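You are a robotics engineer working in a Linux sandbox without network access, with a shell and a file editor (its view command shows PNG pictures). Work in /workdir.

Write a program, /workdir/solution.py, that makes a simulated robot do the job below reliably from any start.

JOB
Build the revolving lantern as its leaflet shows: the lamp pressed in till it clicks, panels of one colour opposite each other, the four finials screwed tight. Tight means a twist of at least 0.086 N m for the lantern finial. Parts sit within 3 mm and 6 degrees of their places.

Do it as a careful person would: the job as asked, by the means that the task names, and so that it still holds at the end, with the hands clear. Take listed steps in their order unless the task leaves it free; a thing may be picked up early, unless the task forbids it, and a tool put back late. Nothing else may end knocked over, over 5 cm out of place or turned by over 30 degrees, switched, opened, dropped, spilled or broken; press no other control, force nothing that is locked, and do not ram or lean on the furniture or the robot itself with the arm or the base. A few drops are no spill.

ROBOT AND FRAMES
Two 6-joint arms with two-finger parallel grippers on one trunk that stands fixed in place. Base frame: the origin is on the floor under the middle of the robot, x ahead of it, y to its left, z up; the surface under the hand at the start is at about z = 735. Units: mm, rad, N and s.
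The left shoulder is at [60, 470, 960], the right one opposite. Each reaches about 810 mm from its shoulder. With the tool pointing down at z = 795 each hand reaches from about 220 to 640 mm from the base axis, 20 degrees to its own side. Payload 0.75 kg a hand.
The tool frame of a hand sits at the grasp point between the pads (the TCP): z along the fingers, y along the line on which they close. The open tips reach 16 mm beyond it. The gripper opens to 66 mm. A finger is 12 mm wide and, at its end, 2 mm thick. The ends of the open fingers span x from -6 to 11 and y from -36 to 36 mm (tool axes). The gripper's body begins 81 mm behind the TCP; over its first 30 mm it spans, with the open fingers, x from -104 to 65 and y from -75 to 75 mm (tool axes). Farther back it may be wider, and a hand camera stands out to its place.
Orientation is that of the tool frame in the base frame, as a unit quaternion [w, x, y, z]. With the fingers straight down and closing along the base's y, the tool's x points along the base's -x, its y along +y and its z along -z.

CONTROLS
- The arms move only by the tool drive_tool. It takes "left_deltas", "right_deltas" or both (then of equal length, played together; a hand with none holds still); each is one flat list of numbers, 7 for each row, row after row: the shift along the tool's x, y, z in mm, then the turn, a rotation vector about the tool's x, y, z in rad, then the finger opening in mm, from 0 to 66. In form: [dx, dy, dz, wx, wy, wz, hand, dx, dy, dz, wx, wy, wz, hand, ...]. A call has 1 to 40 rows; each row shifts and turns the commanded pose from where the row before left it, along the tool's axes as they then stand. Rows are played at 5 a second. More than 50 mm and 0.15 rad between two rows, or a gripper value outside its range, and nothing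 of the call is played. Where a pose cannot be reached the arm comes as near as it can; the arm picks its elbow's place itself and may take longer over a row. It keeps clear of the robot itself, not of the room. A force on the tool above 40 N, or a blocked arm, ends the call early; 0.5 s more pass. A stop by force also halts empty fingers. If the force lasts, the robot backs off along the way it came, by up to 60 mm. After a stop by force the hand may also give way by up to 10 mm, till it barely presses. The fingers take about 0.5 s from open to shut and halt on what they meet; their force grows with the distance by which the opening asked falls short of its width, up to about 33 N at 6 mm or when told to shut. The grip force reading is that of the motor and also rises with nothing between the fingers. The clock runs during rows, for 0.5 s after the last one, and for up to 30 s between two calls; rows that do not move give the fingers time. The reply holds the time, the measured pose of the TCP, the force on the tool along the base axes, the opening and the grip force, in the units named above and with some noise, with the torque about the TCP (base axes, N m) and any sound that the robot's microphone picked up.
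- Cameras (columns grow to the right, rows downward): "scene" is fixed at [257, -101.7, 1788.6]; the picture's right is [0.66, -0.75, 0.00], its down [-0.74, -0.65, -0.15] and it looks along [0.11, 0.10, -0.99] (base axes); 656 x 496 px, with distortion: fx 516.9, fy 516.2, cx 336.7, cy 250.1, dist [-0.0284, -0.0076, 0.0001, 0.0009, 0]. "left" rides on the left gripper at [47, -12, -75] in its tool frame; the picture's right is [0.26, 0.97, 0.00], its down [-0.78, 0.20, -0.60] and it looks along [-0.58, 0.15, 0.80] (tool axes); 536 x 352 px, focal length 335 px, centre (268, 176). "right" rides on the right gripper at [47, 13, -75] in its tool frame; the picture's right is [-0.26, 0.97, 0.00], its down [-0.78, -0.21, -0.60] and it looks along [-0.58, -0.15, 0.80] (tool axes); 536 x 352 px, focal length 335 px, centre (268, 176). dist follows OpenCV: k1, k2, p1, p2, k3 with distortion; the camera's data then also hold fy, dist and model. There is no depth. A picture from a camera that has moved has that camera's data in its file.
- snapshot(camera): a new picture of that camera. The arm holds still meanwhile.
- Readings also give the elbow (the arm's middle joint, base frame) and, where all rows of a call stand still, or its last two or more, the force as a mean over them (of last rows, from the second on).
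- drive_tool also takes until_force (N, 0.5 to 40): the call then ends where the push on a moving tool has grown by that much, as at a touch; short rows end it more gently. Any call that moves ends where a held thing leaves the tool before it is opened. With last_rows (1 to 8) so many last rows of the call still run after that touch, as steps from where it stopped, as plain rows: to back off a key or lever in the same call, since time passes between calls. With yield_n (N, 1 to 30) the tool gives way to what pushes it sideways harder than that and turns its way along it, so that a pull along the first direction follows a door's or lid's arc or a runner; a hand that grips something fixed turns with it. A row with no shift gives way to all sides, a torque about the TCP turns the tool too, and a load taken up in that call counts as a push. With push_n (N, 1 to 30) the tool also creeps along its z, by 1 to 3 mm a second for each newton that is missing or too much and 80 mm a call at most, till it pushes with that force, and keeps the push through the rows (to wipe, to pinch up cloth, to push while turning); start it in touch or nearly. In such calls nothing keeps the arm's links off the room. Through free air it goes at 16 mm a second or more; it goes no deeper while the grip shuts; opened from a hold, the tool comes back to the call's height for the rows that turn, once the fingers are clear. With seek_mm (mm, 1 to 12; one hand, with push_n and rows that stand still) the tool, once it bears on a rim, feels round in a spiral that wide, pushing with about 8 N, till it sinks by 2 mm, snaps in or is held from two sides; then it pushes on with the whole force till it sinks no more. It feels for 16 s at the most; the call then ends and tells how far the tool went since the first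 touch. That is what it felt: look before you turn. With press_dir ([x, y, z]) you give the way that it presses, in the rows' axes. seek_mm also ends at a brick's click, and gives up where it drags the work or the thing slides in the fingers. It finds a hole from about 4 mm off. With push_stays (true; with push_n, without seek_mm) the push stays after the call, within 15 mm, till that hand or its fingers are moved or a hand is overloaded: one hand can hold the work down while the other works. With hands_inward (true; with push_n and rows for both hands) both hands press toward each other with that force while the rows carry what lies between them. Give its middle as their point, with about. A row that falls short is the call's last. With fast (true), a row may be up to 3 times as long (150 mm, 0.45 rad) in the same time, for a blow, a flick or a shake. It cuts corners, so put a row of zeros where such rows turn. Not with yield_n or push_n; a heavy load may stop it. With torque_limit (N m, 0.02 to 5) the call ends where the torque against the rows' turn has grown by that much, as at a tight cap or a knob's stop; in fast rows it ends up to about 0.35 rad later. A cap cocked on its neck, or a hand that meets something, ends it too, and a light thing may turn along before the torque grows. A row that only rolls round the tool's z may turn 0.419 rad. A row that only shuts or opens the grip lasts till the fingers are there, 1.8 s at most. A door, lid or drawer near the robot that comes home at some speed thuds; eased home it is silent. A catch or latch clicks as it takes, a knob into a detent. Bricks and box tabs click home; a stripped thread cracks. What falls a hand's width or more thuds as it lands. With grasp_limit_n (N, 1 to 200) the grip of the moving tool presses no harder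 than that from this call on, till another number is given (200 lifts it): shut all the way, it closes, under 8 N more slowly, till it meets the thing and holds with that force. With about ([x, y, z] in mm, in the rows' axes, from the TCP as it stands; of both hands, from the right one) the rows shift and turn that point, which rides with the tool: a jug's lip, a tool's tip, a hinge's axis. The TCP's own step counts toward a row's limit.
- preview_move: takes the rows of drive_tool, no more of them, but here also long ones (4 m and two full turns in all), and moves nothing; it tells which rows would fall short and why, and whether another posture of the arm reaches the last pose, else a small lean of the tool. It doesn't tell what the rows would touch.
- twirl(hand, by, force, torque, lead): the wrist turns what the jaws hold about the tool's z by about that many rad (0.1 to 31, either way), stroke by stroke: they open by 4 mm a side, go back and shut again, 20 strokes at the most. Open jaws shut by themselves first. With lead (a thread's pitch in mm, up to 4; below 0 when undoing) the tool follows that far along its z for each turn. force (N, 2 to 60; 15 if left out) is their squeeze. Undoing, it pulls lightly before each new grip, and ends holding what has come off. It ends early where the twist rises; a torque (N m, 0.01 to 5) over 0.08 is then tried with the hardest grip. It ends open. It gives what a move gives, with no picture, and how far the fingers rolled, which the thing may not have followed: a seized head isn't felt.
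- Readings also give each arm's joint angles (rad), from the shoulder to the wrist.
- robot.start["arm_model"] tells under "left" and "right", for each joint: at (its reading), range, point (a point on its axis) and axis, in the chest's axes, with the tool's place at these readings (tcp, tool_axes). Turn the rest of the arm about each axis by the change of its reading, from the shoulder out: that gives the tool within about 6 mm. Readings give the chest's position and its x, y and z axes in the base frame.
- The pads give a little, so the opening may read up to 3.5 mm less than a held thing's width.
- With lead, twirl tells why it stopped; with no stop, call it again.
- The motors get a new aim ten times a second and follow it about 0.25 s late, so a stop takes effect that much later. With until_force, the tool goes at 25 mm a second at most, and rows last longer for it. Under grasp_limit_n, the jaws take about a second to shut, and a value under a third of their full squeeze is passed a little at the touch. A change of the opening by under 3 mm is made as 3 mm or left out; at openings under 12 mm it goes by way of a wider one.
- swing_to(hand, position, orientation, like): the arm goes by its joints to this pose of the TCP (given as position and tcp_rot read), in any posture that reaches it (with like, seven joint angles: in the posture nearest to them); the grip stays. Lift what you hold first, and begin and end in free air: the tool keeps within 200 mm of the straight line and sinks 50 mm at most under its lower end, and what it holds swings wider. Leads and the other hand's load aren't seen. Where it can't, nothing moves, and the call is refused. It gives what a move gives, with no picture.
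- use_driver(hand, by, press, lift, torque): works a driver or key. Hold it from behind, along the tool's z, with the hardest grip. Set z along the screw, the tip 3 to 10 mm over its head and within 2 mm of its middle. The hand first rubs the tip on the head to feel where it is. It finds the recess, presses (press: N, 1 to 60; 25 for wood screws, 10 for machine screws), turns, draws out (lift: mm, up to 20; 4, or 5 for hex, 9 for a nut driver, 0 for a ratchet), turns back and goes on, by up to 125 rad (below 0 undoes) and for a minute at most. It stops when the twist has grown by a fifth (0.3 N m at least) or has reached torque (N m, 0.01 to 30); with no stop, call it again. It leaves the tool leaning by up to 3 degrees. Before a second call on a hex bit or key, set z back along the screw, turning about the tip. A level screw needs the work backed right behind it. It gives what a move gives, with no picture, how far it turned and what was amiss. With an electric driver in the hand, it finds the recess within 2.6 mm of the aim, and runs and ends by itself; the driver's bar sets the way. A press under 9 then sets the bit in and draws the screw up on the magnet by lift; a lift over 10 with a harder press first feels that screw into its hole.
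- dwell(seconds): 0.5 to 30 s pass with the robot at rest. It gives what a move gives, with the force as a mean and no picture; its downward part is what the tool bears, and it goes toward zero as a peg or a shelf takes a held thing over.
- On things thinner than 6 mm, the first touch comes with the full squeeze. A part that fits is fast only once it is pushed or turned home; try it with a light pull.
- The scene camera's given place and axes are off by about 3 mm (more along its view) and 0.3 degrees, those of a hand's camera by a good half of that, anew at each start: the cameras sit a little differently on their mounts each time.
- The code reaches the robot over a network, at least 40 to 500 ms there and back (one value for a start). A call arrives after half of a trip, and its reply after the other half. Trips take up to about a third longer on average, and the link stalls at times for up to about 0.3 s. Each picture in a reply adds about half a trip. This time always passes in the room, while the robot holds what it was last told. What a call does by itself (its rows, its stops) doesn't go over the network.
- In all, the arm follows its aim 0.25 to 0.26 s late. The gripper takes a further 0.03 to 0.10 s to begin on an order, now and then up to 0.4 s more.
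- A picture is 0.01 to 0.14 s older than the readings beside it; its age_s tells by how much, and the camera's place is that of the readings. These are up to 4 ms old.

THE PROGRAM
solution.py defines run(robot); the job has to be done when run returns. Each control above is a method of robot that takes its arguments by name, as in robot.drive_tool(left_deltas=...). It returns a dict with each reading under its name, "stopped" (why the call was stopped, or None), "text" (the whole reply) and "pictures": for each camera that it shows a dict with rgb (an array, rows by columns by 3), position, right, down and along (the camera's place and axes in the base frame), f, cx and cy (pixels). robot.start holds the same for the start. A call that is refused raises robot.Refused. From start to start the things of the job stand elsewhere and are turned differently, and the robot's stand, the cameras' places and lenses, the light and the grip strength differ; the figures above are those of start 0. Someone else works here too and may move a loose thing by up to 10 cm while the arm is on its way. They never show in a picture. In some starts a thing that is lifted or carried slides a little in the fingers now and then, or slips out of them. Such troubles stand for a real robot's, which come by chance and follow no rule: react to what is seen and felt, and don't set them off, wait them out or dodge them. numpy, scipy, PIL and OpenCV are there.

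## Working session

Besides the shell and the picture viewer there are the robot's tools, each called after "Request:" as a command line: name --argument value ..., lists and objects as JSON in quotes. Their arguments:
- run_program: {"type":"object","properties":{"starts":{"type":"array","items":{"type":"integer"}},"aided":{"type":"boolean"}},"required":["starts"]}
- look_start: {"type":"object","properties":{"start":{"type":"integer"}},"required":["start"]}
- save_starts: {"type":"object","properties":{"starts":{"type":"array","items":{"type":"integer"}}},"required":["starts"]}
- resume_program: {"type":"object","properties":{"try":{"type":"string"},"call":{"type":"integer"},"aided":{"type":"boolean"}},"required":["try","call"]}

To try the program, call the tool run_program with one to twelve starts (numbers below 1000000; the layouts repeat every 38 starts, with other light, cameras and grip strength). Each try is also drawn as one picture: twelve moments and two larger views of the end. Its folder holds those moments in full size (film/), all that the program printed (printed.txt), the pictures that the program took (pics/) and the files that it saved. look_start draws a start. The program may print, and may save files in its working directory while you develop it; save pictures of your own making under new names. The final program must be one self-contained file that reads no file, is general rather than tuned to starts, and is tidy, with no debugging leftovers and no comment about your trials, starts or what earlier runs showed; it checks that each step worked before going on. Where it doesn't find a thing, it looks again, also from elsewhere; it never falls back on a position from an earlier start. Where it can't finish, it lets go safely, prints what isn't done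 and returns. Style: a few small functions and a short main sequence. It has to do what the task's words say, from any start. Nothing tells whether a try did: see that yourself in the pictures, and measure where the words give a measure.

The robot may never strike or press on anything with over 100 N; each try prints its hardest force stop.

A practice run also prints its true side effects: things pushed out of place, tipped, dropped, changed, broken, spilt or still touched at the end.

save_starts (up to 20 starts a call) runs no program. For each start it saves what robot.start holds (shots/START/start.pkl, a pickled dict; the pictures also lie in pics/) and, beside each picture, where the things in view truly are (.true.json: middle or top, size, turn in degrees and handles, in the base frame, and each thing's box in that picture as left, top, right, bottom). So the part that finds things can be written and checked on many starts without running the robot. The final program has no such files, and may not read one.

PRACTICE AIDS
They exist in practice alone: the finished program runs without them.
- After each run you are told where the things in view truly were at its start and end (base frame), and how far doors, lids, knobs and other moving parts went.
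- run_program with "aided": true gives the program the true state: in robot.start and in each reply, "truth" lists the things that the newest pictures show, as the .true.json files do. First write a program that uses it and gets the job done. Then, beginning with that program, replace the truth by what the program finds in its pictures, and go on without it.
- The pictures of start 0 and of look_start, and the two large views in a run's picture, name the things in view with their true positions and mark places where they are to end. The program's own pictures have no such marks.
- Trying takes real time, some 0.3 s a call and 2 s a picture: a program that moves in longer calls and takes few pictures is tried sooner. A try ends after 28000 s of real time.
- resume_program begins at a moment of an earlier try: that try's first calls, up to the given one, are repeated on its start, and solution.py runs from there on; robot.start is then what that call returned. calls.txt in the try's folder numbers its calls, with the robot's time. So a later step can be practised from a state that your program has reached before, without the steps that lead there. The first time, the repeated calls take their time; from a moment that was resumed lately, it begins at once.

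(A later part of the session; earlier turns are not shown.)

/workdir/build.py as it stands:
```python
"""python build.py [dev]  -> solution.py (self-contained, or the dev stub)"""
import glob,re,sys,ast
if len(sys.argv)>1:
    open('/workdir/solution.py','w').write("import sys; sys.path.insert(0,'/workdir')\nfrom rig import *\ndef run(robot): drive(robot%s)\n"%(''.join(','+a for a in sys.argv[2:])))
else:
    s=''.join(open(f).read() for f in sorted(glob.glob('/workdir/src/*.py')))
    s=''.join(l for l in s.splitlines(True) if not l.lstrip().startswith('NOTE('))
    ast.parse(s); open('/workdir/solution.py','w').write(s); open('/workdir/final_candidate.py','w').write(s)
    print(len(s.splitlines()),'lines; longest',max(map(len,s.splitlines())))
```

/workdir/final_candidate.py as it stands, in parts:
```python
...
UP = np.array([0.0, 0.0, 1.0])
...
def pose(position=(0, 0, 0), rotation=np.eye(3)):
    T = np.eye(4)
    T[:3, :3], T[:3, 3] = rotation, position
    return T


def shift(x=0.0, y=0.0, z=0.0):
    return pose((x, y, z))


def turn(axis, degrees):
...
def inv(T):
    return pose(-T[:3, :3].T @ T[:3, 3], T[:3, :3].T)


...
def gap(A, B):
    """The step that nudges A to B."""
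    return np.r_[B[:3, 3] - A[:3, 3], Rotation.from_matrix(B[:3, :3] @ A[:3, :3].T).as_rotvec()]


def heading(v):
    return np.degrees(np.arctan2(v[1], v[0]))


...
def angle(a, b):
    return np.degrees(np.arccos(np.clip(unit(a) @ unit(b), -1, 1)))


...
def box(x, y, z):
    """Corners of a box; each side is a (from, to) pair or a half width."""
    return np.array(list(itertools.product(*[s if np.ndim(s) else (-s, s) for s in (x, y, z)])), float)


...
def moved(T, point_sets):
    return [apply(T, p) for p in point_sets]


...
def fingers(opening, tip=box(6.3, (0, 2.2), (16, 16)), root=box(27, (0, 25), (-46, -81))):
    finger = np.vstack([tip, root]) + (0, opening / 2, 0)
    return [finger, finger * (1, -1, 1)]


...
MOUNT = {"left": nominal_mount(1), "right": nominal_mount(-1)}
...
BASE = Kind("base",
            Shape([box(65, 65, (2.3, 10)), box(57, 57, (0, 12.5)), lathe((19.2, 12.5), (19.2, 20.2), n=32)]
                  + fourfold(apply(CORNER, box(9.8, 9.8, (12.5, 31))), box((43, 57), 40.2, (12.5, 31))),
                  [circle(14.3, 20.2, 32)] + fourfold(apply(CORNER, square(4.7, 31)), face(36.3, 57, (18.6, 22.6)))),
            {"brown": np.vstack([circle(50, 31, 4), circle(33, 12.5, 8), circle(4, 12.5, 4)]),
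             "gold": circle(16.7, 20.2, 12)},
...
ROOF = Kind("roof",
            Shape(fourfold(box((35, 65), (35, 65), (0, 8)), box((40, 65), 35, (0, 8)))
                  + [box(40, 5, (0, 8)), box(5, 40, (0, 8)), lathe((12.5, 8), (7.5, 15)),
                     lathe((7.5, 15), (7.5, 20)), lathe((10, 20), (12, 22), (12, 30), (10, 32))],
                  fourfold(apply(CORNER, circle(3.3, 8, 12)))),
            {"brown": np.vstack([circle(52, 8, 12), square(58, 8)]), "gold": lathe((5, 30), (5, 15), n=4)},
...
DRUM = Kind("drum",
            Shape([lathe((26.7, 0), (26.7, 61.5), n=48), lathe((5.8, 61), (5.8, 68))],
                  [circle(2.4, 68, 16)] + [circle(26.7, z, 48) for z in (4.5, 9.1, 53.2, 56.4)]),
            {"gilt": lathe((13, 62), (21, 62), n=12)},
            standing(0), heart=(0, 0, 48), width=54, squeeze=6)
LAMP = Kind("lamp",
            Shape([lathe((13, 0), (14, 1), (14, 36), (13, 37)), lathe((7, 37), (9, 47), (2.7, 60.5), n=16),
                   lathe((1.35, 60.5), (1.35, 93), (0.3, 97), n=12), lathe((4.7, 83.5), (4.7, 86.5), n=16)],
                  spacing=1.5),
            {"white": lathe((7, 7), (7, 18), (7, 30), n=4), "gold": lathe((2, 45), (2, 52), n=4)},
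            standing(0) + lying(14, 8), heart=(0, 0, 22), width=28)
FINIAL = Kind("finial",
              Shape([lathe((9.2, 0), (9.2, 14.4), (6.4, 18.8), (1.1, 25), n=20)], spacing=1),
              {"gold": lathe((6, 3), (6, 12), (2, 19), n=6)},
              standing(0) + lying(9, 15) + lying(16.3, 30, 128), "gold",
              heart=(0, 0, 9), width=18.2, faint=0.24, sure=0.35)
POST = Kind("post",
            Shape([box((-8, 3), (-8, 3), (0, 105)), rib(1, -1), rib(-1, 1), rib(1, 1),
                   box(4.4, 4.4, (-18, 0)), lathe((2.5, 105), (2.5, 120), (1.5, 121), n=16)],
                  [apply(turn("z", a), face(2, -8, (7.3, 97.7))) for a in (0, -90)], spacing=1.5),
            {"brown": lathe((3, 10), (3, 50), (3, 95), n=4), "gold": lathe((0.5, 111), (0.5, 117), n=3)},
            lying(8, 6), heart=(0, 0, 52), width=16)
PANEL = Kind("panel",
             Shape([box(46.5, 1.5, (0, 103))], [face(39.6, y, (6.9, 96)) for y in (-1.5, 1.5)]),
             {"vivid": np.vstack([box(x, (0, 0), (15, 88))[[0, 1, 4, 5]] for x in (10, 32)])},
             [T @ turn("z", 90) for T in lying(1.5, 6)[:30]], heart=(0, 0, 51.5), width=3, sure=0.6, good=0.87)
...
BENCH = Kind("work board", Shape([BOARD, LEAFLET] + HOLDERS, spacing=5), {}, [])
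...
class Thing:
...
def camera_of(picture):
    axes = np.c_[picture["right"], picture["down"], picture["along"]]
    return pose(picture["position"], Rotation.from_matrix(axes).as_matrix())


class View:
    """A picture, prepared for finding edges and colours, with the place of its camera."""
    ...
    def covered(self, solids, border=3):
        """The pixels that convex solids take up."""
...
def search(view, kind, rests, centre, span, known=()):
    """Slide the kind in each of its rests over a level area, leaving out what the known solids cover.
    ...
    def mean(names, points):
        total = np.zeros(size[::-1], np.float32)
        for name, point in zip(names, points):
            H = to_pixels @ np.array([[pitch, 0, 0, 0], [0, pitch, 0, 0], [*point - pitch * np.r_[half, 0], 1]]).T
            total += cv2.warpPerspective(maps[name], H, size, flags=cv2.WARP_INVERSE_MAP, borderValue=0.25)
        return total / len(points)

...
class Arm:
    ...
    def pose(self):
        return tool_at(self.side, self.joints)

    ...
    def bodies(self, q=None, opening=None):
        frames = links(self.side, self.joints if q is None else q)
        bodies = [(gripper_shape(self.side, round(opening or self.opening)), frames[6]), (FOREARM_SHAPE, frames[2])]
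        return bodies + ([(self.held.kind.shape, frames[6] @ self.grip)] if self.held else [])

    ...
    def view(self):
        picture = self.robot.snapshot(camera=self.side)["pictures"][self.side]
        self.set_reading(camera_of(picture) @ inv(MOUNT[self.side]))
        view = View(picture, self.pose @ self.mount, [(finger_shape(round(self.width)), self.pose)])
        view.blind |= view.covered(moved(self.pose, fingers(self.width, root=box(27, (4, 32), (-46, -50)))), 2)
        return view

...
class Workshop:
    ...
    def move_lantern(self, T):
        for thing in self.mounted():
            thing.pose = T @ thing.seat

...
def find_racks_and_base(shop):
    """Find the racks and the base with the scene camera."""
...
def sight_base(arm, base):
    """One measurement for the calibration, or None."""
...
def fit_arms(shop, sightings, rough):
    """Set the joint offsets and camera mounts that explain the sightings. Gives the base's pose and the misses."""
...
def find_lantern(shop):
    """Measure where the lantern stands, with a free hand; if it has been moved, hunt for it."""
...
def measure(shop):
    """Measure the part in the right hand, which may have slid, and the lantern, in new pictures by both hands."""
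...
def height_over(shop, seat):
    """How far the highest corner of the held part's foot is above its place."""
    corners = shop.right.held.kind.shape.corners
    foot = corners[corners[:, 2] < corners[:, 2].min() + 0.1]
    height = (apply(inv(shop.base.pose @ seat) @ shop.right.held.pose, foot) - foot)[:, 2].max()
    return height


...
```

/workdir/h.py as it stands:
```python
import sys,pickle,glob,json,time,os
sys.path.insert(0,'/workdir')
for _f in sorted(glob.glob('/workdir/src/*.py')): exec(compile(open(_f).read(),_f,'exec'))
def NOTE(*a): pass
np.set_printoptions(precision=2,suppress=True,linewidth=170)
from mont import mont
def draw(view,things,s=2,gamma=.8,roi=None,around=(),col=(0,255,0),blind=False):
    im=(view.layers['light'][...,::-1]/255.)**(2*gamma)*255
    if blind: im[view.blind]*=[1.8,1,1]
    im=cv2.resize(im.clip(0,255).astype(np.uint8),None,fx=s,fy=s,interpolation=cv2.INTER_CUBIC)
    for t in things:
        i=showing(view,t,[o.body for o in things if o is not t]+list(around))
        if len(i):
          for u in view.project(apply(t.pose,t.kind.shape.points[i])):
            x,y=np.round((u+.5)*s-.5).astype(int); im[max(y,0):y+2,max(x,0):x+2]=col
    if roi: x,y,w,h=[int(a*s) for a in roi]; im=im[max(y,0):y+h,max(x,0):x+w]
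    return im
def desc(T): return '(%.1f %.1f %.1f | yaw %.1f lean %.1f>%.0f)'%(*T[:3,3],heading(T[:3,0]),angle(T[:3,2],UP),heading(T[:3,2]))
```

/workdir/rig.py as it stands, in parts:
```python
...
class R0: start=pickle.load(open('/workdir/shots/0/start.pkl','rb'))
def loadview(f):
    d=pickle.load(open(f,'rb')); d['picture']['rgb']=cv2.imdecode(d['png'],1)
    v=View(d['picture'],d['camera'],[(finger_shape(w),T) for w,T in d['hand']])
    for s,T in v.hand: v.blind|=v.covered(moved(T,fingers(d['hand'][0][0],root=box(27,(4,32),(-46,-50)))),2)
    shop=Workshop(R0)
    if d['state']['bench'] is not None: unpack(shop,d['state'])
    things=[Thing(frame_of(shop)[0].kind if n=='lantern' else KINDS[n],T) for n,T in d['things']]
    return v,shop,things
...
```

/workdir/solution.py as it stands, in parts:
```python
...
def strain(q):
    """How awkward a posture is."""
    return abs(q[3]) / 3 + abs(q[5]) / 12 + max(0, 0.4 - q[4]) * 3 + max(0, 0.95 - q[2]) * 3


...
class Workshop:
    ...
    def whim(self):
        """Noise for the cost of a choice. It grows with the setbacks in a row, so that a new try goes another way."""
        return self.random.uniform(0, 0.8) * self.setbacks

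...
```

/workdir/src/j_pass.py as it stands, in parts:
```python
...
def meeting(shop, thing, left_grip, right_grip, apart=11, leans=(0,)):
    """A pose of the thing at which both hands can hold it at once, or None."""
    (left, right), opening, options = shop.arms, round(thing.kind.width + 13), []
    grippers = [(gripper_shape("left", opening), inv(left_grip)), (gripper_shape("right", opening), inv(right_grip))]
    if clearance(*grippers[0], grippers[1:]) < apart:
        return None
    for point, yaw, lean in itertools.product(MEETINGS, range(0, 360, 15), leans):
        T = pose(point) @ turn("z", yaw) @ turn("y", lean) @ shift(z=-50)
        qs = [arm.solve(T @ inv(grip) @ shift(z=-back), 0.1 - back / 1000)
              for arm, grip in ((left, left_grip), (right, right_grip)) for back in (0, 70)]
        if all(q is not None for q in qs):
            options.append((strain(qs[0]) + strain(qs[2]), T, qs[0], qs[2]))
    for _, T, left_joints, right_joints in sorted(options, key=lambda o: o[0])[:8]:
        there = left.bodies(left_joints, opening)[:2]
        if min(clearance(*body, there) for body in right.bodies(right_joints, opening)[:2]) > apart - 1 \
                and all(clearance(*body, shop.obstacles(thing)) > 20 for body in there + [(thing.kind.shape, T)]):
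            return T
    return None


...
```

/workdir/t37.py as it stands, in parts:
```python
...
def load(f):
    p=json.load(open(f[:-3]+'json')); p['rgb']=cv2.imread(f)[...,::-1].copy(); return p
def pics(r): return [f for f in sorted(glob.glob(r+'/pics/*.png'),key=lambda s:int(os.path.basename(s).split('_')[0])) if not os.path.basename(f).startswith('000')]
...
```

```bash
cd /workdir && cat > t51.py <<'EOF'
from t37 import *
R='runs/042_start62/pics/'
P=pics('runs/042_start62')
class Rb:
    start=R0.start
    def snapshot(s,camera): f=Q.pop(0); assert camera in f,(camera,f); return {'pictures':{camera:load(f)}}
shop=Workshop(R0); shop.robot=shop.left.robot=shop.right.robot=Rb()
if not os.path.exists('t51.pkl'):
    Q=P[:13]
    def sv():
        p=shop.robot.snapshot('scene')['pictures']['scene']; return View(p,camera_of(p))
    shop.scene_view=sv; h.find_racks_and_base(shop)
    base=shop.base; rough=base.pose; S=[]
    for arm in shop.arms:
        arm.width=66
        for i in range(6):
            s=h.sight_base(arm,base)
            if s: S.append(s); base.pose,m=h.fit_arms(shop,S,rough)
    print(m)
    pickle.dump([(a.offsets,a.mount) for a in shop.arms]+[shop.bench.pose],open('t51.pkl','wb'))
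d=pickle.load(open('t51.pkl','rb'))
for a,(o,m) in zip(shop.arms,d): a.offsets,a.mount=o,m; a.width=66; print(np.degrees(o),gap(MOUNT[a.side],m))
shop.bench=Thing(BENCH,d[2])
L=shift(398,-226,744)@turn('z',3)
shop.things=[Thing(BASE,L,np.eye(4))]
for k,T in [(POST,turn("z", a) @ shift(50, 50, 31) @ turn("z", 180)) for a in (0, 90, 180, 270)]+[(PANEL,turn('z',a)@shift(0,50,31)) for a in (0,90,180,270)]+[(ROOF,shift(z=136)),(LAMP,shift(z=12.5)),(DRUM,shift(z=39)),(FINIAL,shift(50,50,144)),(FINIAL,shift(-50,-50,144))]:
    shop.things.append(Thing(k,L@T,T))
Q=[R+'943_right.png']; shop.look_at=lambda *a,**k: shop.right.view()
find_lantern(shop); print(desc(shop.base.pose))
fin=Thing(FINIAL,np.eye(4)); shop.things.append(fin)
arm=shop.right; arm.width=17
seat=shift(-50,50,148.2)
L=shop.base.pose
for z0,fix in ((18,np.eye(4)),(20,np.eye(4))):
  shop.move_lantern(L); shop.side_fix=fix
  arm.held=fin; arm.grip=shift(z=z0)@turn('y',180)
  for fo,fs in (('957_right.png','958_left.png'),('960_right.png','961_left.png'),('965_right.png','966_left.png')):
    Q=[R+fo,R+fs]
    fp=h.fit_pair
    def f2(*a):
        r=fp(*a); print('   pair',round(r[0],2),'from',(inv(arm.pose)@a[2].pose)[:3,3],'to',(inv(arm.pose)@r[1])[:3,3],desc(r[2])); return r
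    h.fit_pair=f2; h.measure(shop); h.fit_pair=fp
    print(fo,'tool',arm.pose[:3,3],'grip',arm.grip[:3,3],'in lantern',(inv(shop.base.pose)@fin.pose)[:3,3],'lean',round(angle(fin.pose[:3,2],UP),1),'height',round(height_over(shop,seat@turn('z',heading((inv(shop.base.pose)@fin.pose)[:3,0]))),1))
EOF
python t51.py
```

```text
[0.67 0.19 0.36 0.27 0.5  0.51 1.17 1.28 1.5  1.33 1.02 1.  ]
[ 1.26 -0.27  0.15 -3.02 -0.87 -2.55] [ 2.51 -0.01 -0.84  0.    0.   -0.  ]
[-1.21 -0.29  0.22  3.07 -1.26 -0.87] [ 0.73 -0.58 -1.08  0.   -0.    0.  ]
(397.0 -212.3 744.1 | yaw 3.0 lean 0.2>89)
   pair 0.5 from [ 0.  0. 18.] to [ 1.46 -0.99 18.71] (398.6 -211.9 743.4 | yaw 3.0 lean 0.1>105)
957_right.png tool [ 343.83 -165.21  944.69] grip [ 1.46 -0.99 18.71] in lantern [-51.23  47.2  182.77] lean 0.9 height 34.7
   pair 0.55 from [ 1.46 -0.99 18.71] to [ 1.4  -1.07 18.46] (399.3 -212.1 743.8 | yaw 3.0 lean 0.4>165)
960_right.png tool [ 346.21 -165.1   922.  ] grip [ 1.4  -1.07 18.46] in lantern [-48.65  47.54 160.15] lean 1.0 height 12.2
   pair 0.54 from [ 1.4  -1.07 18.46] to [ 1.88 -1.04 17.46] (398.6 -212.0 744.2 | yaw 3.0 lean 0.2>170)
965_right.png tool [ 345.44 -165.18  913.25] grip [ 1.88 -1.04 17.46] in lantern [-49.24  47.36 151.74] lean 0.5 height 3.6
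   pair 0.5 from [ 0.  0. 20.] to [ 1.48 -1.04 18.48] (398.5 -211.9 743.5 | yaw 3.0 lean 0.1>94)
   pair 0.46 from [ 0.8  -0.78 15.8 ] to [ 1.65 -1.02 18.19] (398.5 -211.9 743.6 | yaw 3.0 lean 0.1>102)
957_right.png tool [ 343.83 -165.21  944.69] grip [ 1.48 -1.04 18.48] in lantern [-51.15  47.21 182.87] lean 1.0 height 34.8
   pair 0.51 from [ 1.48 -1.04 18.48] to [ 1.67 -1.11 17.64] (398.6 -212.2 744.1 | yaw 3.0 lean 0.2>149)
960_right.png tool [ 346.21 -165.1   922.  ] grip [ 1.67 -1.11 17.64] in lantern [-48.57  47.37 160.48] lean 1.4 height 12.5
   pair 0.54 from [ 1.67 -1.11 17.64] to [ 2.05 -1.09 17.48] (398.4 -212.0 744.2 | yaw 3.0 lean 0.1>151)
965_right.png tool [ 345.44 -165.18  913.25] grip [ 2.05 -1.09 17.48] in lantern [-49.21  47.15 151.75] lean 0.6 height 3.6
```

```bash
cd /workdir && python - <<'EOF'
s=open('t51.py').read()
s=s.replace("for z0,fix in ((18,np.eye(4)),(20,np.eye(4))):","rng=np.random.default_rng(int(sys.argv[1]))\nfor k in range(4):\n  z0=18+rng.normal()*1; fix=np.eye(4); yaw=rng.uniform(0,360); print('---')")
s=s.replace("arm.grip=shift(z=z0)@turn('y',180)","arm.grip=shift(rng.normal()*1,0,z0)@turn('y',180)@turn('z',yaw)")
s=s.replace("shop.move_lantern(L)","shop.move_lantern(shift(*rng.normal(size=2))@L)")
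open('t52.py','w').write(s)
EOF
for i in 1 2 3 4; do python t52.py $i > o$i.txt 2>&1 & done; wait; grep -h "right.png\|---\|Error\|Trouble" o[1-4].txt | cut -c1-170
```

```text
---
957_right.png tool [ 343.83 -165.21  944.69] grip [ 1.51 -1.02 18.45] in lantern [-51.18  47.17 182.87] lean 1.0 height 34.8
960_right.png tool [ 346.21 -165.1   922.  ] grip [ 1.47 -1.06 18.18] in lantern [-48.65  47.49 160.3 ] lean 1.1 height 12.3
965_right.png tool [ 345.44 -165.18  913.25] grip [ 1.99 -1.07 17.29] in lantern [-49.2   47.27 151.81] lean 0.5 height 3.7
---
957_right.png tool [ 343.83 -165.21  944.69] grip [ 1.39 -0.94 18.84] in lantern [-51.23  47.26 182.76] lean 0.9 height 34.7
960_right.png tool [ 346.21 -165.1   922.  ] grip [ 1.48 -1.1  18.47] in lantern [-48.63  47.45 160.16] lean 1.0 height 12.2
965_right.png tool [ 345.44 -165.18  913.25] grip [ 1.86 -1.09 18.  ] in lantern [-49.28  47.24 151.54] lean 0.7 height 3.5
---
957_right.png tool [ 343.83 -165.21  944.69] grip [ 1.42 -0.96 18.81] in lantern [-51.25  47.21 182.76] lean 1.0 height 34.7
960_right.png tool [ 346.21 -165.1   922.  ] grip [ 1.54 -1.13 18.09] in lantern [-48.56  47.45 160.29] lean 1.1 height 12.3
965_right.png tool [ 345.44 -165.18  913.25] grip [ 2.04 -1.12 17.2 ] in lantern [-49.15  47.22 151.83] lean 0.5 height 3.7
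---
957_right.png tool [ 343.83 -165.21  944.69] grip [ 1.41 -0.97 18.71] in lantern [-51.19  47.21 182.83] lean 1.1 height 34.8
960_right.png tool [ 346.21 -165.1   922.  ] grip [ 1.61 -1.1  17.68] in lantern [-48.57  47.43 160.49] lean 1.5 height 12.5
965_right.png tool [ 345.44 -165.18  913.25] grip [ 1.94 -1.03 17.08] in lantern [-49.21  47.33 151.94] lean 1.0 height 3.9
---
957_right.png tool [ 343.83 -165.21  944.69] grip [ 1.48 -1.   18.72] in lantern [-51.2   47.14 182.83] lean 0.8 height 34.8
960_right.png tool [ 346.21 -165.1   922.  ] grip [ 1.57 -1.12 18.17] in lantern [-48.59  47.4  160.25] lean 1.0 height 12.2
965_right.png tool [ 345.44 -165.18  913.25] grip [ 2.05 -1.09 17.56] in lantern [-49.2   47.2  151.62] lean 0.6 height 3.5
---
957_right.png tool [ 343.83 -165.21  944.69] grip [ 1.42 -1.01 18.73] in lantern [-51.12  47.24 182.83] lean 1.0 height 34.8
960_right.png tool [ 346.21 -165.1   922.  ] grip [ 1.52 -1.14 18.21] in lantern [-48.56  47.45 160.23] lean 1.1 height 12.2
965_right.png tool [ 345.44 -165.18  913.25] grip [ 2.   -1.14 17.74] in lantern [-49.18  47.16 151.64] lean 0.5 height 3.6
---
957_right.png tool [ 343.83 -165.21  944.69] grip [ 1.45 -0.99 18.77] in lantern [-51.22  47.17 182.78] lean 0.9 height 34.7
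960_right.png tool [ 346.21 -165.1   922.  ] grip [ 1.44 -1.07 18.23] in lantern [-48.65  47.51 160.29] lean 1.1 height 12.3
965_right.png tool [ 345.44 -165.18  913.25] grip [ 1.68 -1.01 18.01] in lantern [-49.35  47.42 151.57] lean 0.5 height 3.5
---
957_right.png tool [ 343.83 -165.21  944.69] grip [ 1.39 -0.9  18.83] in lantern [-51.31  47.26 182.74] lean 0.9 height 34.7
960_right.png tool [ 346.21 -165.1   922.  ] grip [ 1.44 -1.01 18.1 ] in lantern [-48.68  47.54 160.35] lean 1.2 height 12.4
965_right.png tool [ 345.44 -165.18  913.25] grip [ 1.63 -0.92 17.31] in lantern [-49.35  47.57 151.92] lean 0.7 height 3.8
---
957_right.png tool [ 343.83 -165.21  944.69] grip [ 1.43 -1.01 18.92] in lantern [-51.16  47.17 182.74] lean 0.9 height 34.7
960_right.png tool [ 346.21 -165.1   922.  ] grip [ 1.49 -1.13 18.45] in lantern [-48.59  47.45 160.14] lean 1.0 height 12.1
965_right.png tool [ 345.44 -165.18  913.25] grip [ 1.92 -1.12 17.92] in lantern [-49.21  47.22 151.54] lean 0.6 height 3.5
---
957_right.png tool [ 343.83 -165.21  944.69] grip [ 1.49 -0.88 18.68] in lantern [-51.25  47.16 182.81] lean 0.8 height 34.7
960_right.png tool [ 346.21 -165.1   922.  ] grip [ 1.45 -1.09 18.47] in lantern [-48.63  47.49 160.14] lean 1.0 height 12.1
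965_right.png tool [ 345.44 -165.18  913.25] grip [ 1.82 -1.06 17.95] in lantern [-49.29  47.32 151.55] lean 0.7 height 3.5
---
957_right.png tool [ 343.83 -165.21  944.69] grip [ 1.37 -0.9  18.91] in lantern [-51.3   47.22 182.75] lean 1.0 height 34.7
960_right.png tool [ 346.21 -165.1   922.  ] grip [ 1.42 -1.03 18.49] in lantern [-48.69  47.51 160.15] lean 1.0 height 12.2
965_right.png tool [ 345.44 -165.18  913.25] grip [ 1.61 -0.91 17.7 ] in lantern [-49.4   47.55 151.71] lean 0.5 height 3.6
---
957_right.png tool [ 343.83 -165.21  944.69] grip [ 1.42 -0.94 18.83] in lantern [-51.24  47.23 182.73] lean 1.0 height 34.7
960_right.png tool [ 346.21 -165.1   922.  ] grip [ 1.51 -1.11 18.26] in lantern [-48.6   47.46 160.24] lean 1.1 height 12.2
965_right.png tool [ 345.44 -165.18  913.25] grip [ 1.94 -1.09 17.74] in lantern [-49.23  47.25 151.6 ] lean 0.5 height 3.5
---
957_right.png tool [ 343.83 -165.21  944.69] grip [ 1.37 -0.9  18.86] in lantern [-51.32  47.23 182.73] lean 1.0 height 34.7
960_right.png tool [ 346.21 -165.1   922.  ] grip [ 1.45 -1.01 18.07] in lantern [-48.68  47.52 160.38] lean 1.2 height 12.4
965_right.png tool [ 345.44 -165.18  913.25] grip [ 1.66 -0.93 17.51] in lantern [-49.36  47.52 151.81] lean 0.7 height 3.7
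---
957_right.png tool [ 343.83 -165.21  944.69] grip [ 1.45 -0.98 18.58] in lantern [-51.22  47.21 182.84] lean 1.0 height 34.8
960_right.png tool [ 346.21 -165.1   922.  ] grip [ 1.4  -1.06 18.43] in lantern [-48.64  47.55 160.12] lean 1.1 height 12.1
965_right.png tool [ 345.44 -165.18  913.25] grip [ 1.58 -0.99 18.12] in lantern [-49.38  47.47 151.6 ] lean 0.5 height 3.5
---
957_right.png tool [ 343.83 -165.21  944.69] grip [ 1.34 -0.94 19.09] in lantern [-51.28  47.27 182.66] lean 1.0 height 34.6
960_right.png tool [ 346.21 -165.1   922.  ] grip [ 1.53 -1.07 17.76] in lantern [-48.61  47.49 160.49] lean 1.4 height 12.5
965_right.png tool [ 345.44 -165.18  913.25] grip [ 1.77 -0.97 17.25] in lantern [-49.3   47.44 151.95] lean 0.9 height 3.9
---
957_right.png tool [ 343.83 -165.21  944.69] grip [ 1.3  -0.93 19.  ] in lantern [-51.27  47.25 182.72] lean 1.0 height 34.7
960_right.png tool [ 346.21 -165.1   922.  ] grip [ 1.39 -1.03 18.45] in lantern [-48.69  47.54 160.17] lean 1.1 height 12.2
965_right.png tool [ 345.44 -165.18  913.25] grip [ 1.68 -0.94 17.23] in lantern [-49.33  47.56 151.9 ] lean 0.6 height 3.8
```

```bash
cd /workdir && sed -i 's/arm=shop.right; arm.width=17/arm=shop.right; arm.width=17; arm.opening=0./' t52.py && for i in 1 2 3 4; do python t52.py $i > o$i.txt 2>&1 & done; wait; grep -h "right.png\|---\|Error\|Trouble" o[1-2].txt | cut -c1-170; head -20 o1.txt; grep -n "bodies(" src/*.py; sed -n '/def fingers/,$p' src/b_shape.py src/c_kin.py
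```

```text
---
957_right.png tool [ 343.83 -165.21  944.69] grip [ 0.31 -1.2  21.12] in lantern [-50.97  48.63 178.98] lean 1.4 height 31.0
960_right.png tool [ 346.21 -165.1   922.  ] grip [ 2.03 -1.11 16.71] in lantern [-48.4   47.12 161.24] lean 1.5 height 13.3
965_right.png tool [ 345.44 -165.18  913.25] grip [ 2.22 -1.12 17.03] in lantern [-49.17  46.99 152.12] lean 0.9 height 4.0
---
957_right.png tool [ 343.83 -165.21  944.69] grip [ 0.26 -1.29 21.33] in lantern [-50.87  48.65 178.99] lean 1.3 height 31.0
960_right.png tool [ 346.21 -165.1   922.  ] grip [ 0.18 -1.32 21.31] in lantern [-48.46  48.9  156.41] lean 1.7 height 8.5
965_right.png tool [ 345.44 -165.18  913.25] grip [-0.   -1.29 21.73] in lantern [-49.05  49.33 146.82] lean 1.2 height -1.2
---
957_right.png tool [ 343.83 -165.21  944.69] grip [ 0.24 -1.27 21.32] in lantern [-51.03  48.74 178.78] lean 1.4 height 30.8
960_right.png tool [ 346.21 -165.1   922.  ] grip [ 0.18 -1.31 21.34] in lantern [-48.46  48.92 156.34] lean 1.8 height 8.4
965_right.png tool [ 345.44 -165.18  913.25] grip [-0.01 -1.3  21.79] in lantern [-49.04  49.33 146.8 ] lean 1.3 height -1.2
---
957_right.png tool [ 343.83 -165.21  944.69] grip [ 0.22 -1.28 21.38] in lantern [-50.97  48.75 178.74] lean 1.4 height 30.7
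960_right.png tool [ 346.21 -165.1   922.  ] grip [ 0.22 -1.3  21.25] in lantern [-48.46  48.9  156.4 ] lean 1.8 height 8.5
965_right.png tool [ 345.44 -165.18  913.25] grip [ 0.01 -1.29 21.75] in lantern [-49.02  49.33 146.81] lean 1.3 height -1.2
---
957_right.png tool [ 343.83 -165.21  944.69] grip [ 1.89 -1.   17.48] in lantern [-51.05  46.81 183.92] lean 1.0 height 35.9
960_right.png tool [ 346.21 -165.1   922.  ] grip [ 1.95 -1.09 16.92] in lantern [-48.46  47.15 161.2 ] lean 1.4 height 13.2
965_right.png tool [ 345.44 -165.18  913.25] grip [ 2.26 -1.07 16.65] in lantern [-49.13  47.07 152.23] lean 0.9 height 4.2
---
957_right.png tool [ 343.83 -165.21  944.69] grip [ 0.36 -1.27 21.2 ] in lantern [-50.84  48.55 179.15] lean 2.1 height 31.3
960_right.png tool [ 346.21 -165.1   922.  ] grip [ 0.23 -1.3  21.37] in lantern [-48.5   48.85 156.38] lean 2.3 height 8.5
965_right.png tool [ 345.44 -165.18  913.25] grip [ 0.05 -1.28 21.81] in lantern [-49.06  49.28 146.78] lean 1.8 height -1.1
---
957_right.png tool [ 343.83 -165.21  944.69] grip [ 0.18 -1.26 21.58] in lantern [-51.08  48.76 178.53] lean 1.3 height 30.5
960_right.png tool [ 346.21 -165.1   922.  ] grip [ 2.02 -1.09 16.8 ] in lantern [-48.43  47.12 161.19] lean 1.5 height 13.2
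965_right.png tool [ 345.44 -165.18  913.25] grip [ 2.27 -1.1  16.81] in lantern [-49.14  47.02 152.18] lean 1.0 height 4.1
---
957_right.png tool [ 343.83 -165.21  944.69] grip [ 0.31 -1.26 21.22] in lantern [-51.01  48.67 178.9 ] lean 1.3 height 30.9
960_right.png tool [ 346.21 -165.1   922.  ] grip [ 0.29 -1.29 21.11] in lantern [-48.47  48.85 156.47] lean 1.7 height 8.5
965_right.png tool [ 345.44 -165.18  913.25] grip [ 1.58 -0.95 17.77] in lantern [-49.45  47.46 151.88] lean 1.1 height 3.9
[ 1.26 -0.27  0.15 -3.02 -0.87 -2.55] [ 2.51 -0.01 -0.84  0.    0.   -0.  ]
[-1.21 -0.29  0.22  3.07 -1.26 -0.87] [ 0.73 -0.58 -1.08  0.   -0.    0.  ]
(397.0 -212.3 744.1 | yaw 3.0 lean 0.2>89)
---
   pair 0.42 from [ 0.91  0.   18.35] to [ 0.31 -1.2  21.12] (397.3 -212.1 744.3 | yaw 3.0 lean 0.4>15)
957_right.png tool [ 343.83 -165.21  944.69] grip [ 0.31 -1.2  21.12] in lantern [-50.97  48.63 178.98] lean 1.4 height 31.0
   pair 0.57 from [ 0.31 -1.2  21.12] to [ 0.24 -1.26 21.26] (398.0 -212.2 744.4 | yaw 3.0 lean 0.1>58)
   pair 0.6 from [ 2.1  -0.91 16.88] to [ 2.03 -1.11 16.71] (398.6 -212.2 744.3 | yaw 3.0 lean 0.2>153)
960_right.png tool [ 346.21 -165.1   922.  ] grip [ 2.03 -1.11 16.71] in lantern [-48.4   47.12 161.24] lean 1.5 height 13.3
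   pair 0.48 from [ 2.03 -1.11 16.71] to [ 2.22 -1.12 17.03] (398.2 -212.1 744.2 | yaw 3.0 lean 0.1>90)
965_right.png tool [ 345.44 -165.18  913.25] grip [ 2.22 -1.12 17.03] in lantern [-49.17  46.99 152.12] lean 0.9 height 4.0
---
   pair 0.44 from [ 0.29  0.   18.45] to [ 0.26 -1.29 21.33] (397.5 -212.0 744.2 | yaw 3.0 lean 0.3>19)
957_right.png tool [ 343.83 -165.21  944.69] grip [ 0.26 -1.29 21.33] in lantern [-50.87  48.65 178.99] lean 1.3 height 31.0
   pair 0.58 from [ 0.26 -1.29 21.33] to [ 0.18 -1.32 21.31] (398.1 -212.2 744.3 | yaw 3.0 lean 0.1>87)
   pair 0.58 from [ 2.15 -1.18 16.81] to [ 1.85 -1.09 17.01] (398.8 -212.2 744.2 | yaw 3.0 lean 0.3>158)
960_right.png tool [ 346.21 -165.1   922.  ] grip [ 0.18 -1.32 21.31] in lantern [-48.46  48.9  156.41] lean 1.7 height 8.5
   pair 0.56 from [ 0.18 -1.32 21.31] to [-0.   -1.29 21.73] (397.5 -212.1 744.5 | yaw 3.0 lean 0.2>5)
   pair 0.5 from [ 3.56 -1.81 17.32] to [ 2.68 -1.24 17.13] (398.2 -212.1 744.1 | yaw 3.0 lean 0.1>95)
965_right.png tool [ 345.44 -165.18  913.25] grip [-0.   -1.29 21.73] in lantern [-49.05  49.33 146.82] lean 1.2 height -1.2
src/f_arm.py:39:    def bodies(self, q=None, opening=None):
src/g_world.py:60:        return min(clearance(shape, at, obstacles) for shape, at in arm.bodies(q, opening))
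src/g_world.py:99:        if other.held or self.room(arm, goal, other.bodies()) > 25:
src/g_world.py:100:            path = self.route(arm, goal, self.obstacles() + other.bodies())
src/g_world.py:103:            path = self.route(arm, goal, self.obstacles() + other.bodies())
src/g_world.py:120:                       for shape, at in arm.bodies(arm.solve(T)))
src/j_pass.py:34:        there = left.bodies(left_joints, opening)[:2]
src/j_pass.py:35:        if min(clearance(*body, there) for body in right.bodies(right_joints, opening)[:2]) > apart - 1 \
src/j_pass.py:101:    there = shop.left.bodies(opening=opening)[:2]
src/j_pass.py:120:    shop.aim_across(right, thing.heart, (across, across + 180), left.bodies())
src/j_pass.py:121:    if not left.check_grip(right.view(), (3, 2, 3, 1.5, 4, 1.5), left.bodies()[:1]):
src/j_pass.py:126:    _, thing.pose = best_fit(right.view(), thing, left.pose, (1, 2.5, 1, 1, 0.5, 1), left.bodies()[:1])
src/k_fit.py:43:                    [body for q in way for body in shop.right.bodies(q)])
src/k_fit.py:59:    side.hand += arm.bodies()[:1]
src/m_main.py:122:    if shop.room(arm, arm.joints, shop.obstacles() + shop.other(arm).bodies()) < 12:
def fingers(opening, tip=box(6.3, (0, 2.2), (16, 16)), root=box(27, (0, 25), (-46, -81))):
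    finger = np.vstack([tip, root]) + (0, opening / 2, 0)
    return [finger, finger * (1, -1, 1)]


@functools.cache
def finger_shape(opening):
    """The fingers as their own camera sees them."""
    return Shape(fingers(opening, box((-3, 8), (0.5, 2.7), (17, 17)), box(20, (7, 28), (-46, -81))), spacing=50)


@functools.cache
def gripper_shape(side, opening):
    camera = box((20, 66), 11, (-97, -70)) + (0, MOUNT[side][1, 3], 0)
    return Shape(fingers(opening) + [camera, box(24, 75, (-101, -80)), box((-25, 37), 35, (-140, -98)),
                                     box((-104, -25), 24, (-145, -107)), box(40, 40, (-235, -140))], spacing=4)


FOREARM_SHAPE = Shape([box(32, 36, (-20, FOREARM))], spacing=10)
PLATFORM = Shape([box((-300, 186), 620, (-100, 0))], spacing=12), shift(z=842)


def nominal_mount(sign):
    right, along = unit([0.2557 * sign, 0.9668, 0]), unit([-0.5768, 0.1524 * sign, 0.8025])
    axes = Rotation.from_matrix(np.c_[right, np.cross(along, right), along]).as_matrix()
    return pose((47.2, -12.4 * sign, -75.8), axes)


MOUNT = {"left": nominal_mount(1), "right": nominal_mount(-1)}
```

```bash
cd /workdir
nproc; ls runs | grep -v "^0[0-2]" | tr '\n' ' '; ls runs/041_start40/v | sed -n 150,175p; grep "fit v\[.*,.*\]" runs/041_start40/log.txt | awk '{print $6}' | sort | uniq -c
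```

```text
2
030_start0 030_start2 030_start3 030_start4 030_start5 030_start6 030_start7 030_start8 031_start10 031_start11 031_start12 031_start13 031_start14 031_start15 031_start16 031_start17 031_start18 031_start19 031_start20 031_start9 032_start21 032_start22 032_start24 032_start26 032_start32 032_start37 032_start50 032_start51 032_start53 032_start54 032_start55 032_start57 033_start23 033_start25 033_start27 033_start28 033_start29 033_start30 033_start31 033_start33 033_start59 033_start70 033_start89 033_start95 034_start25 035_start25 036_start25 037_start34 037_start35 037_start36 037_start38 037_start39 037_start41 037_start43 037_start45 037_start47 037_start49 037_start52 037_start56 038_start45 039_start127 039_start133 039_start40 039_start42 039_start44 039_start46 039_start48 039_start58 039_start88 039_start91 039_start92 039_start93 040_start40 041_start40 041_start58 041_start91 041_start93 042_start60 042_start61 042_start62 042_start63 042_start64 042_start65 042_start66 042_start67 042_start68 042_start69 042_start71 042_start75 043_start71 044_start71 0485_panel.pkl
0489_panel.pkl
0490_panel.pkl
0493_panel.pkl
0494_panel.pkl
0499_bpanel.pkl
0501_bpanel.pkl
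0512_bpanel.pkl
0514_bpanel.pkl
0526_panel.pkl
0527_panel.pkl
0529_panel.pkl
0530_panel.pkl
0534_panel.pkl
0535_panel.pkl
0538_panel.pkl
0539_panel.pkl
0544_bpanel.pkl
0546_bpanel.pkl
0556_bpanel.pkl
0558_bpanel.pkl
0566_panel.pkl
0567_panel.pkl
0569_panel.pkl
0570_panel.pkl
0574_panel.pkl
      3 drum
     12 finial
      3 lamp
     17 panel
     12 post
      3 roof
```

```bash
cd /workdir && cat > t53.py <<'EOF'
from t37 import *
import re
def cases(kind,runs):
    out=[]
    for r in runs:
        seen=set()
        for l in open(r+'/log.txt'):
            m=re.search(r'fit v\[(\d+), (\d+)\] (\w+)',l)
            if m and m[3]==kind and m[1] not in seen:
                seen.add(m[1]); out.append((r,int(m[1]),int(m[2]),kind))
    return out
def job(c):
    r,a,b,kind=c; res=[]
    for extra in EXTRA:
        own,shop,_=loadview('%s/v/%04d_%s.pkl'%(r,a,kind)); side,_,_=loadview('%s/v/%04d_%s.pkl'%(r,b,kind))
        d=pickle.load(open('%s/v/%04d_%s.pkl'%(r,b,kind),'rb'))
        side=View({**d['picture'],'rgb':cv2.imdecode(d['png'],1)},d['camera'],side.hand[:1])
        side.blind|=side.covered(moved(side.hand[0][1],fingers(d['hand'][0][0],root=box(27,(4,32),(-46,-50)))),2)
        arm=shop.right; arm.view=lambda:own; shop.left.view=lambda:side; shop.side_fix=np.eye(4)
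        arm.opening=0. if extra is None else arm.width+extra
        part=arm.held; got=[]; fp=h.fit_pair
        def f2(*x): q=fp(*x); got.append(q[0]); return q
        h.fit_pair=f2
        try: h.measure(shop); ok=1
        except Trouble as e: ok=0
        h.fit_pair=fp
        res.append((ok,max(got,default=0),inv(shop.base.pose)@part.pose,arm.grip[:3,3].copy()))
    return c,res
EXTRA=(None,2)
if __name__=='__main__':
    kind=sys.argv[1]; runs=sum((sorted(glob.glob('runs/%s'%p)) for p in sys.argv[3:]),[])
    C=cases(kind,runs)[::int(sys.argv[2])]; print(len(C)); F=[]
    with mp.Pool(2) as pool:
        for c,res in pool.imap(job,C):
            d=res[1][2][:3,3]-res[0][2][:3,3]; F.append([res[0][1],res[1][1],*d])
            if np.abs(d).max()>1.0 or not(res[0][0] and res[1][0]): print(c,[(x[0],round(x[1],2)) for x in res],d,res[0][3],res[1][3],flush=True)
    F=np.array(F); print('mean',F.mean(0),'min',F.min(0),'std',F.std(0))
EOF
time OMP_NUM_THREADS=1 python t53.py finial 1 '041*' '033*'
```

```text
247
('runs/041_start58', 942, 943, 'finial') [(1, np.float64(0.63)), (1, np.float64(0.64))] [-0.03 -0.46  1.35] [ 1.04 -0.45 19.35] [ 1.47 -0.39 18.15]
('runs/033_start25', 784, 785, 'finial') [(1, np.float64(0.55)), (1, np.float64(0.51))] [ 0.13  0.41 -1.14] [ 0.24 -0.2  19.09] [-0.16 -0.48 19.98]
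('runs/033_start30', 826, 827, 'finial') [(1, np.float64(0.45)), (1, np.float64(0.51))] [-0.25 -1.63  4.38] [-2.27  0.68 20.31] [-0.83  1.16 16.98]
('runs/033_start33', 653, 654, 'finial') [(1, np.float64(0.62)), (1, np.float64(0.58))] [ 0.07  0.35 -1.  ] [ 1.26 -0.66 17.85] [ 0.93 -0.75 18.7 ]
('runs/033_start59', 777, 778, 'finial') [(1, np.float64(0.41)), (1, np.float64(0.52))] [-0.12 -1.39  3.49] [-2.73 -0.48 19.37] [-1.46 -0.28 16.36]
('runs/033_start70', 834, 835, 'finial') [(1, np.float64(0.58)), (1, np.float64(0.51))] [-0.22  0.37 -1.56] [ 0.49 -0.64 17.27] [ 0.23 -0.67 18.15]
('runs/033_start89', 955, 956, 'finial') [(1, np.float64(0.64)), (1, np.float64(0.65))] [-0.01  1.92  1.38] [-0.27 -0.39 17.28] [-0.62 -0.44 17.95]
mean [ 0.63  0.65 -0.05  0.01 -0.05] min [ 0.41  0.47 -0.85 -1.63 -1.56] std [0.06 0.06 0.16 0.24 0.5 ]
real	4m28.579s
user	7m37.946s
sys	1m7.239s
```

```bash
cd /workdir && sed -i 's/arm.opening=0./arm.opening=19./' t52.py && for i in 1 2; do OMP_NUM_THREADS=1 python t52.py $i > o$i.txt 2>&1 & done; wait; grep -h "right.png\|Error\|Trouble" o[1-2].txt | cut -c1-170 | awk '{print $NF}' | tr '\n' ' '; for k in "post 4" "panel 6" "lamp 2" "drum 2" "roof 2"; do echo; echo $k; OMP_NUM_THREADS=1 python t53.py $k '041*' '033*' | sed 's/np.float64//g'; done
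```

```text
34.8 12.4 3.8 34.8 12.7 3.9 34.7 12.4 3.9 34.7 12.4 3.9 34.8 12.4 3.6 34.7 12.3 3.5 34.7 12.4 3.8 34.7 12.5 3.9 
post 4
50
('runs/033_start89', 393, 394, 'post') [(1, (0.66)), (1, (0.79))] [ 0.54 -0.1  -2.95] [ 2.75 -0.62 91.88] [ 2.23 -0.79 94.87]
mean [ 0.81  0.81  0.01  0.   -0.05] min [ 0.66  0.7  -0.58 -0.1  -2.95] std [0.05 0.05 0.12 0.1  0.42]

panel 6
44
mean [ 0.91  0.91 -0.   -0.    0.  ] min [ 0.82  0.81 -0.06 -0.12 -0.05] std [0.04 0.04 0.02 0.02 0.01]

lamp 2
29
mean [ 0.64  0.65 -0.   -0.02 -0.02] min [ 0.54  0.53 -0.26 -0.53 -0.28] std [0.05 0.05 0.11 0.12 0.08]

drum 2
26
mean [0.77 0.78 0.03 0.03 0.01] min [ 0.69  0.69 -0.17 -0.1  -0.18] std [0.03 0.03 0.11 0.08 0.07]

roof 2
24
mean [ 0.79  0.8  -0.01  0.01  0.02] min [ 0.73  0.74 -0.34 -0.09 -0.04] std [0.03 0.03 0.08 0.1  0.08]
```

```bash
cd /workdir && python - <<'EOF'
import re
p='src/k_fit.py'; s=open(p).read()
a="    side.hand += arm.bodies()[:1]\n"; assert s.count(a)==1
open(p,'w').write(s.replace(a,"    side.hand += arm.bodies(opening=arm.width + 2)[:1]\n"))
p='src/j_pass.py'; s=open(p).read()
a="options.append((strain(qs[0]) + strain(qs[2]), T, qs[0], qs[2]))"; assert s.count(a)==1
open(p,'w').write(s.replace(a,"options.append((strain(qs[0]) + strain(qs[2]) + shop.whim(), T, qs[0], qs[2]))"))
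EOF
python build.py; python lint.py | grep -v "unused local"; diff old/solution_042.py solution.py; cp solution.py old/solution_045.py; cp -r src old/src045; python -c "import ast;ast.parse(open('solution.py').read())"; grep -c NOTE solution.py
```

```text
1991 lines; longest 120
unused globals {'run'}
unused methods []
long lines []
1435c1435,1437
<     for grasp in grasps(shop, base, shop.right, (0, 15, 30, -15, 45, -30), (0, 15, -15, 30, -30)):
---
>     """A grasp of one wall, as deep as the base's floor allows since the weight pries at it, and the goal."""
>     tilts, skews = (0, 15, 30, -15, 45, -30), (0, 15, -15, 30, -30)
>     for grasp in grasps(shop, base, shop.right, tilts, skews, backs=np.arange(8.5, 14)):
1473c1475
<             options.append((strain(qs[0]) + strain(qs[2]), T, qs[0], qs[2]))
---
>             options.append((strain(qs[0]) + strain(qs[2]) + shop.whim(), T, qs[0], qs[2]))
1628c1630
<     side.hand += arm.bodies()[:1]
---
>     side.hand += arm.bodies(opening=arm.width + 2)[:1]
0
```

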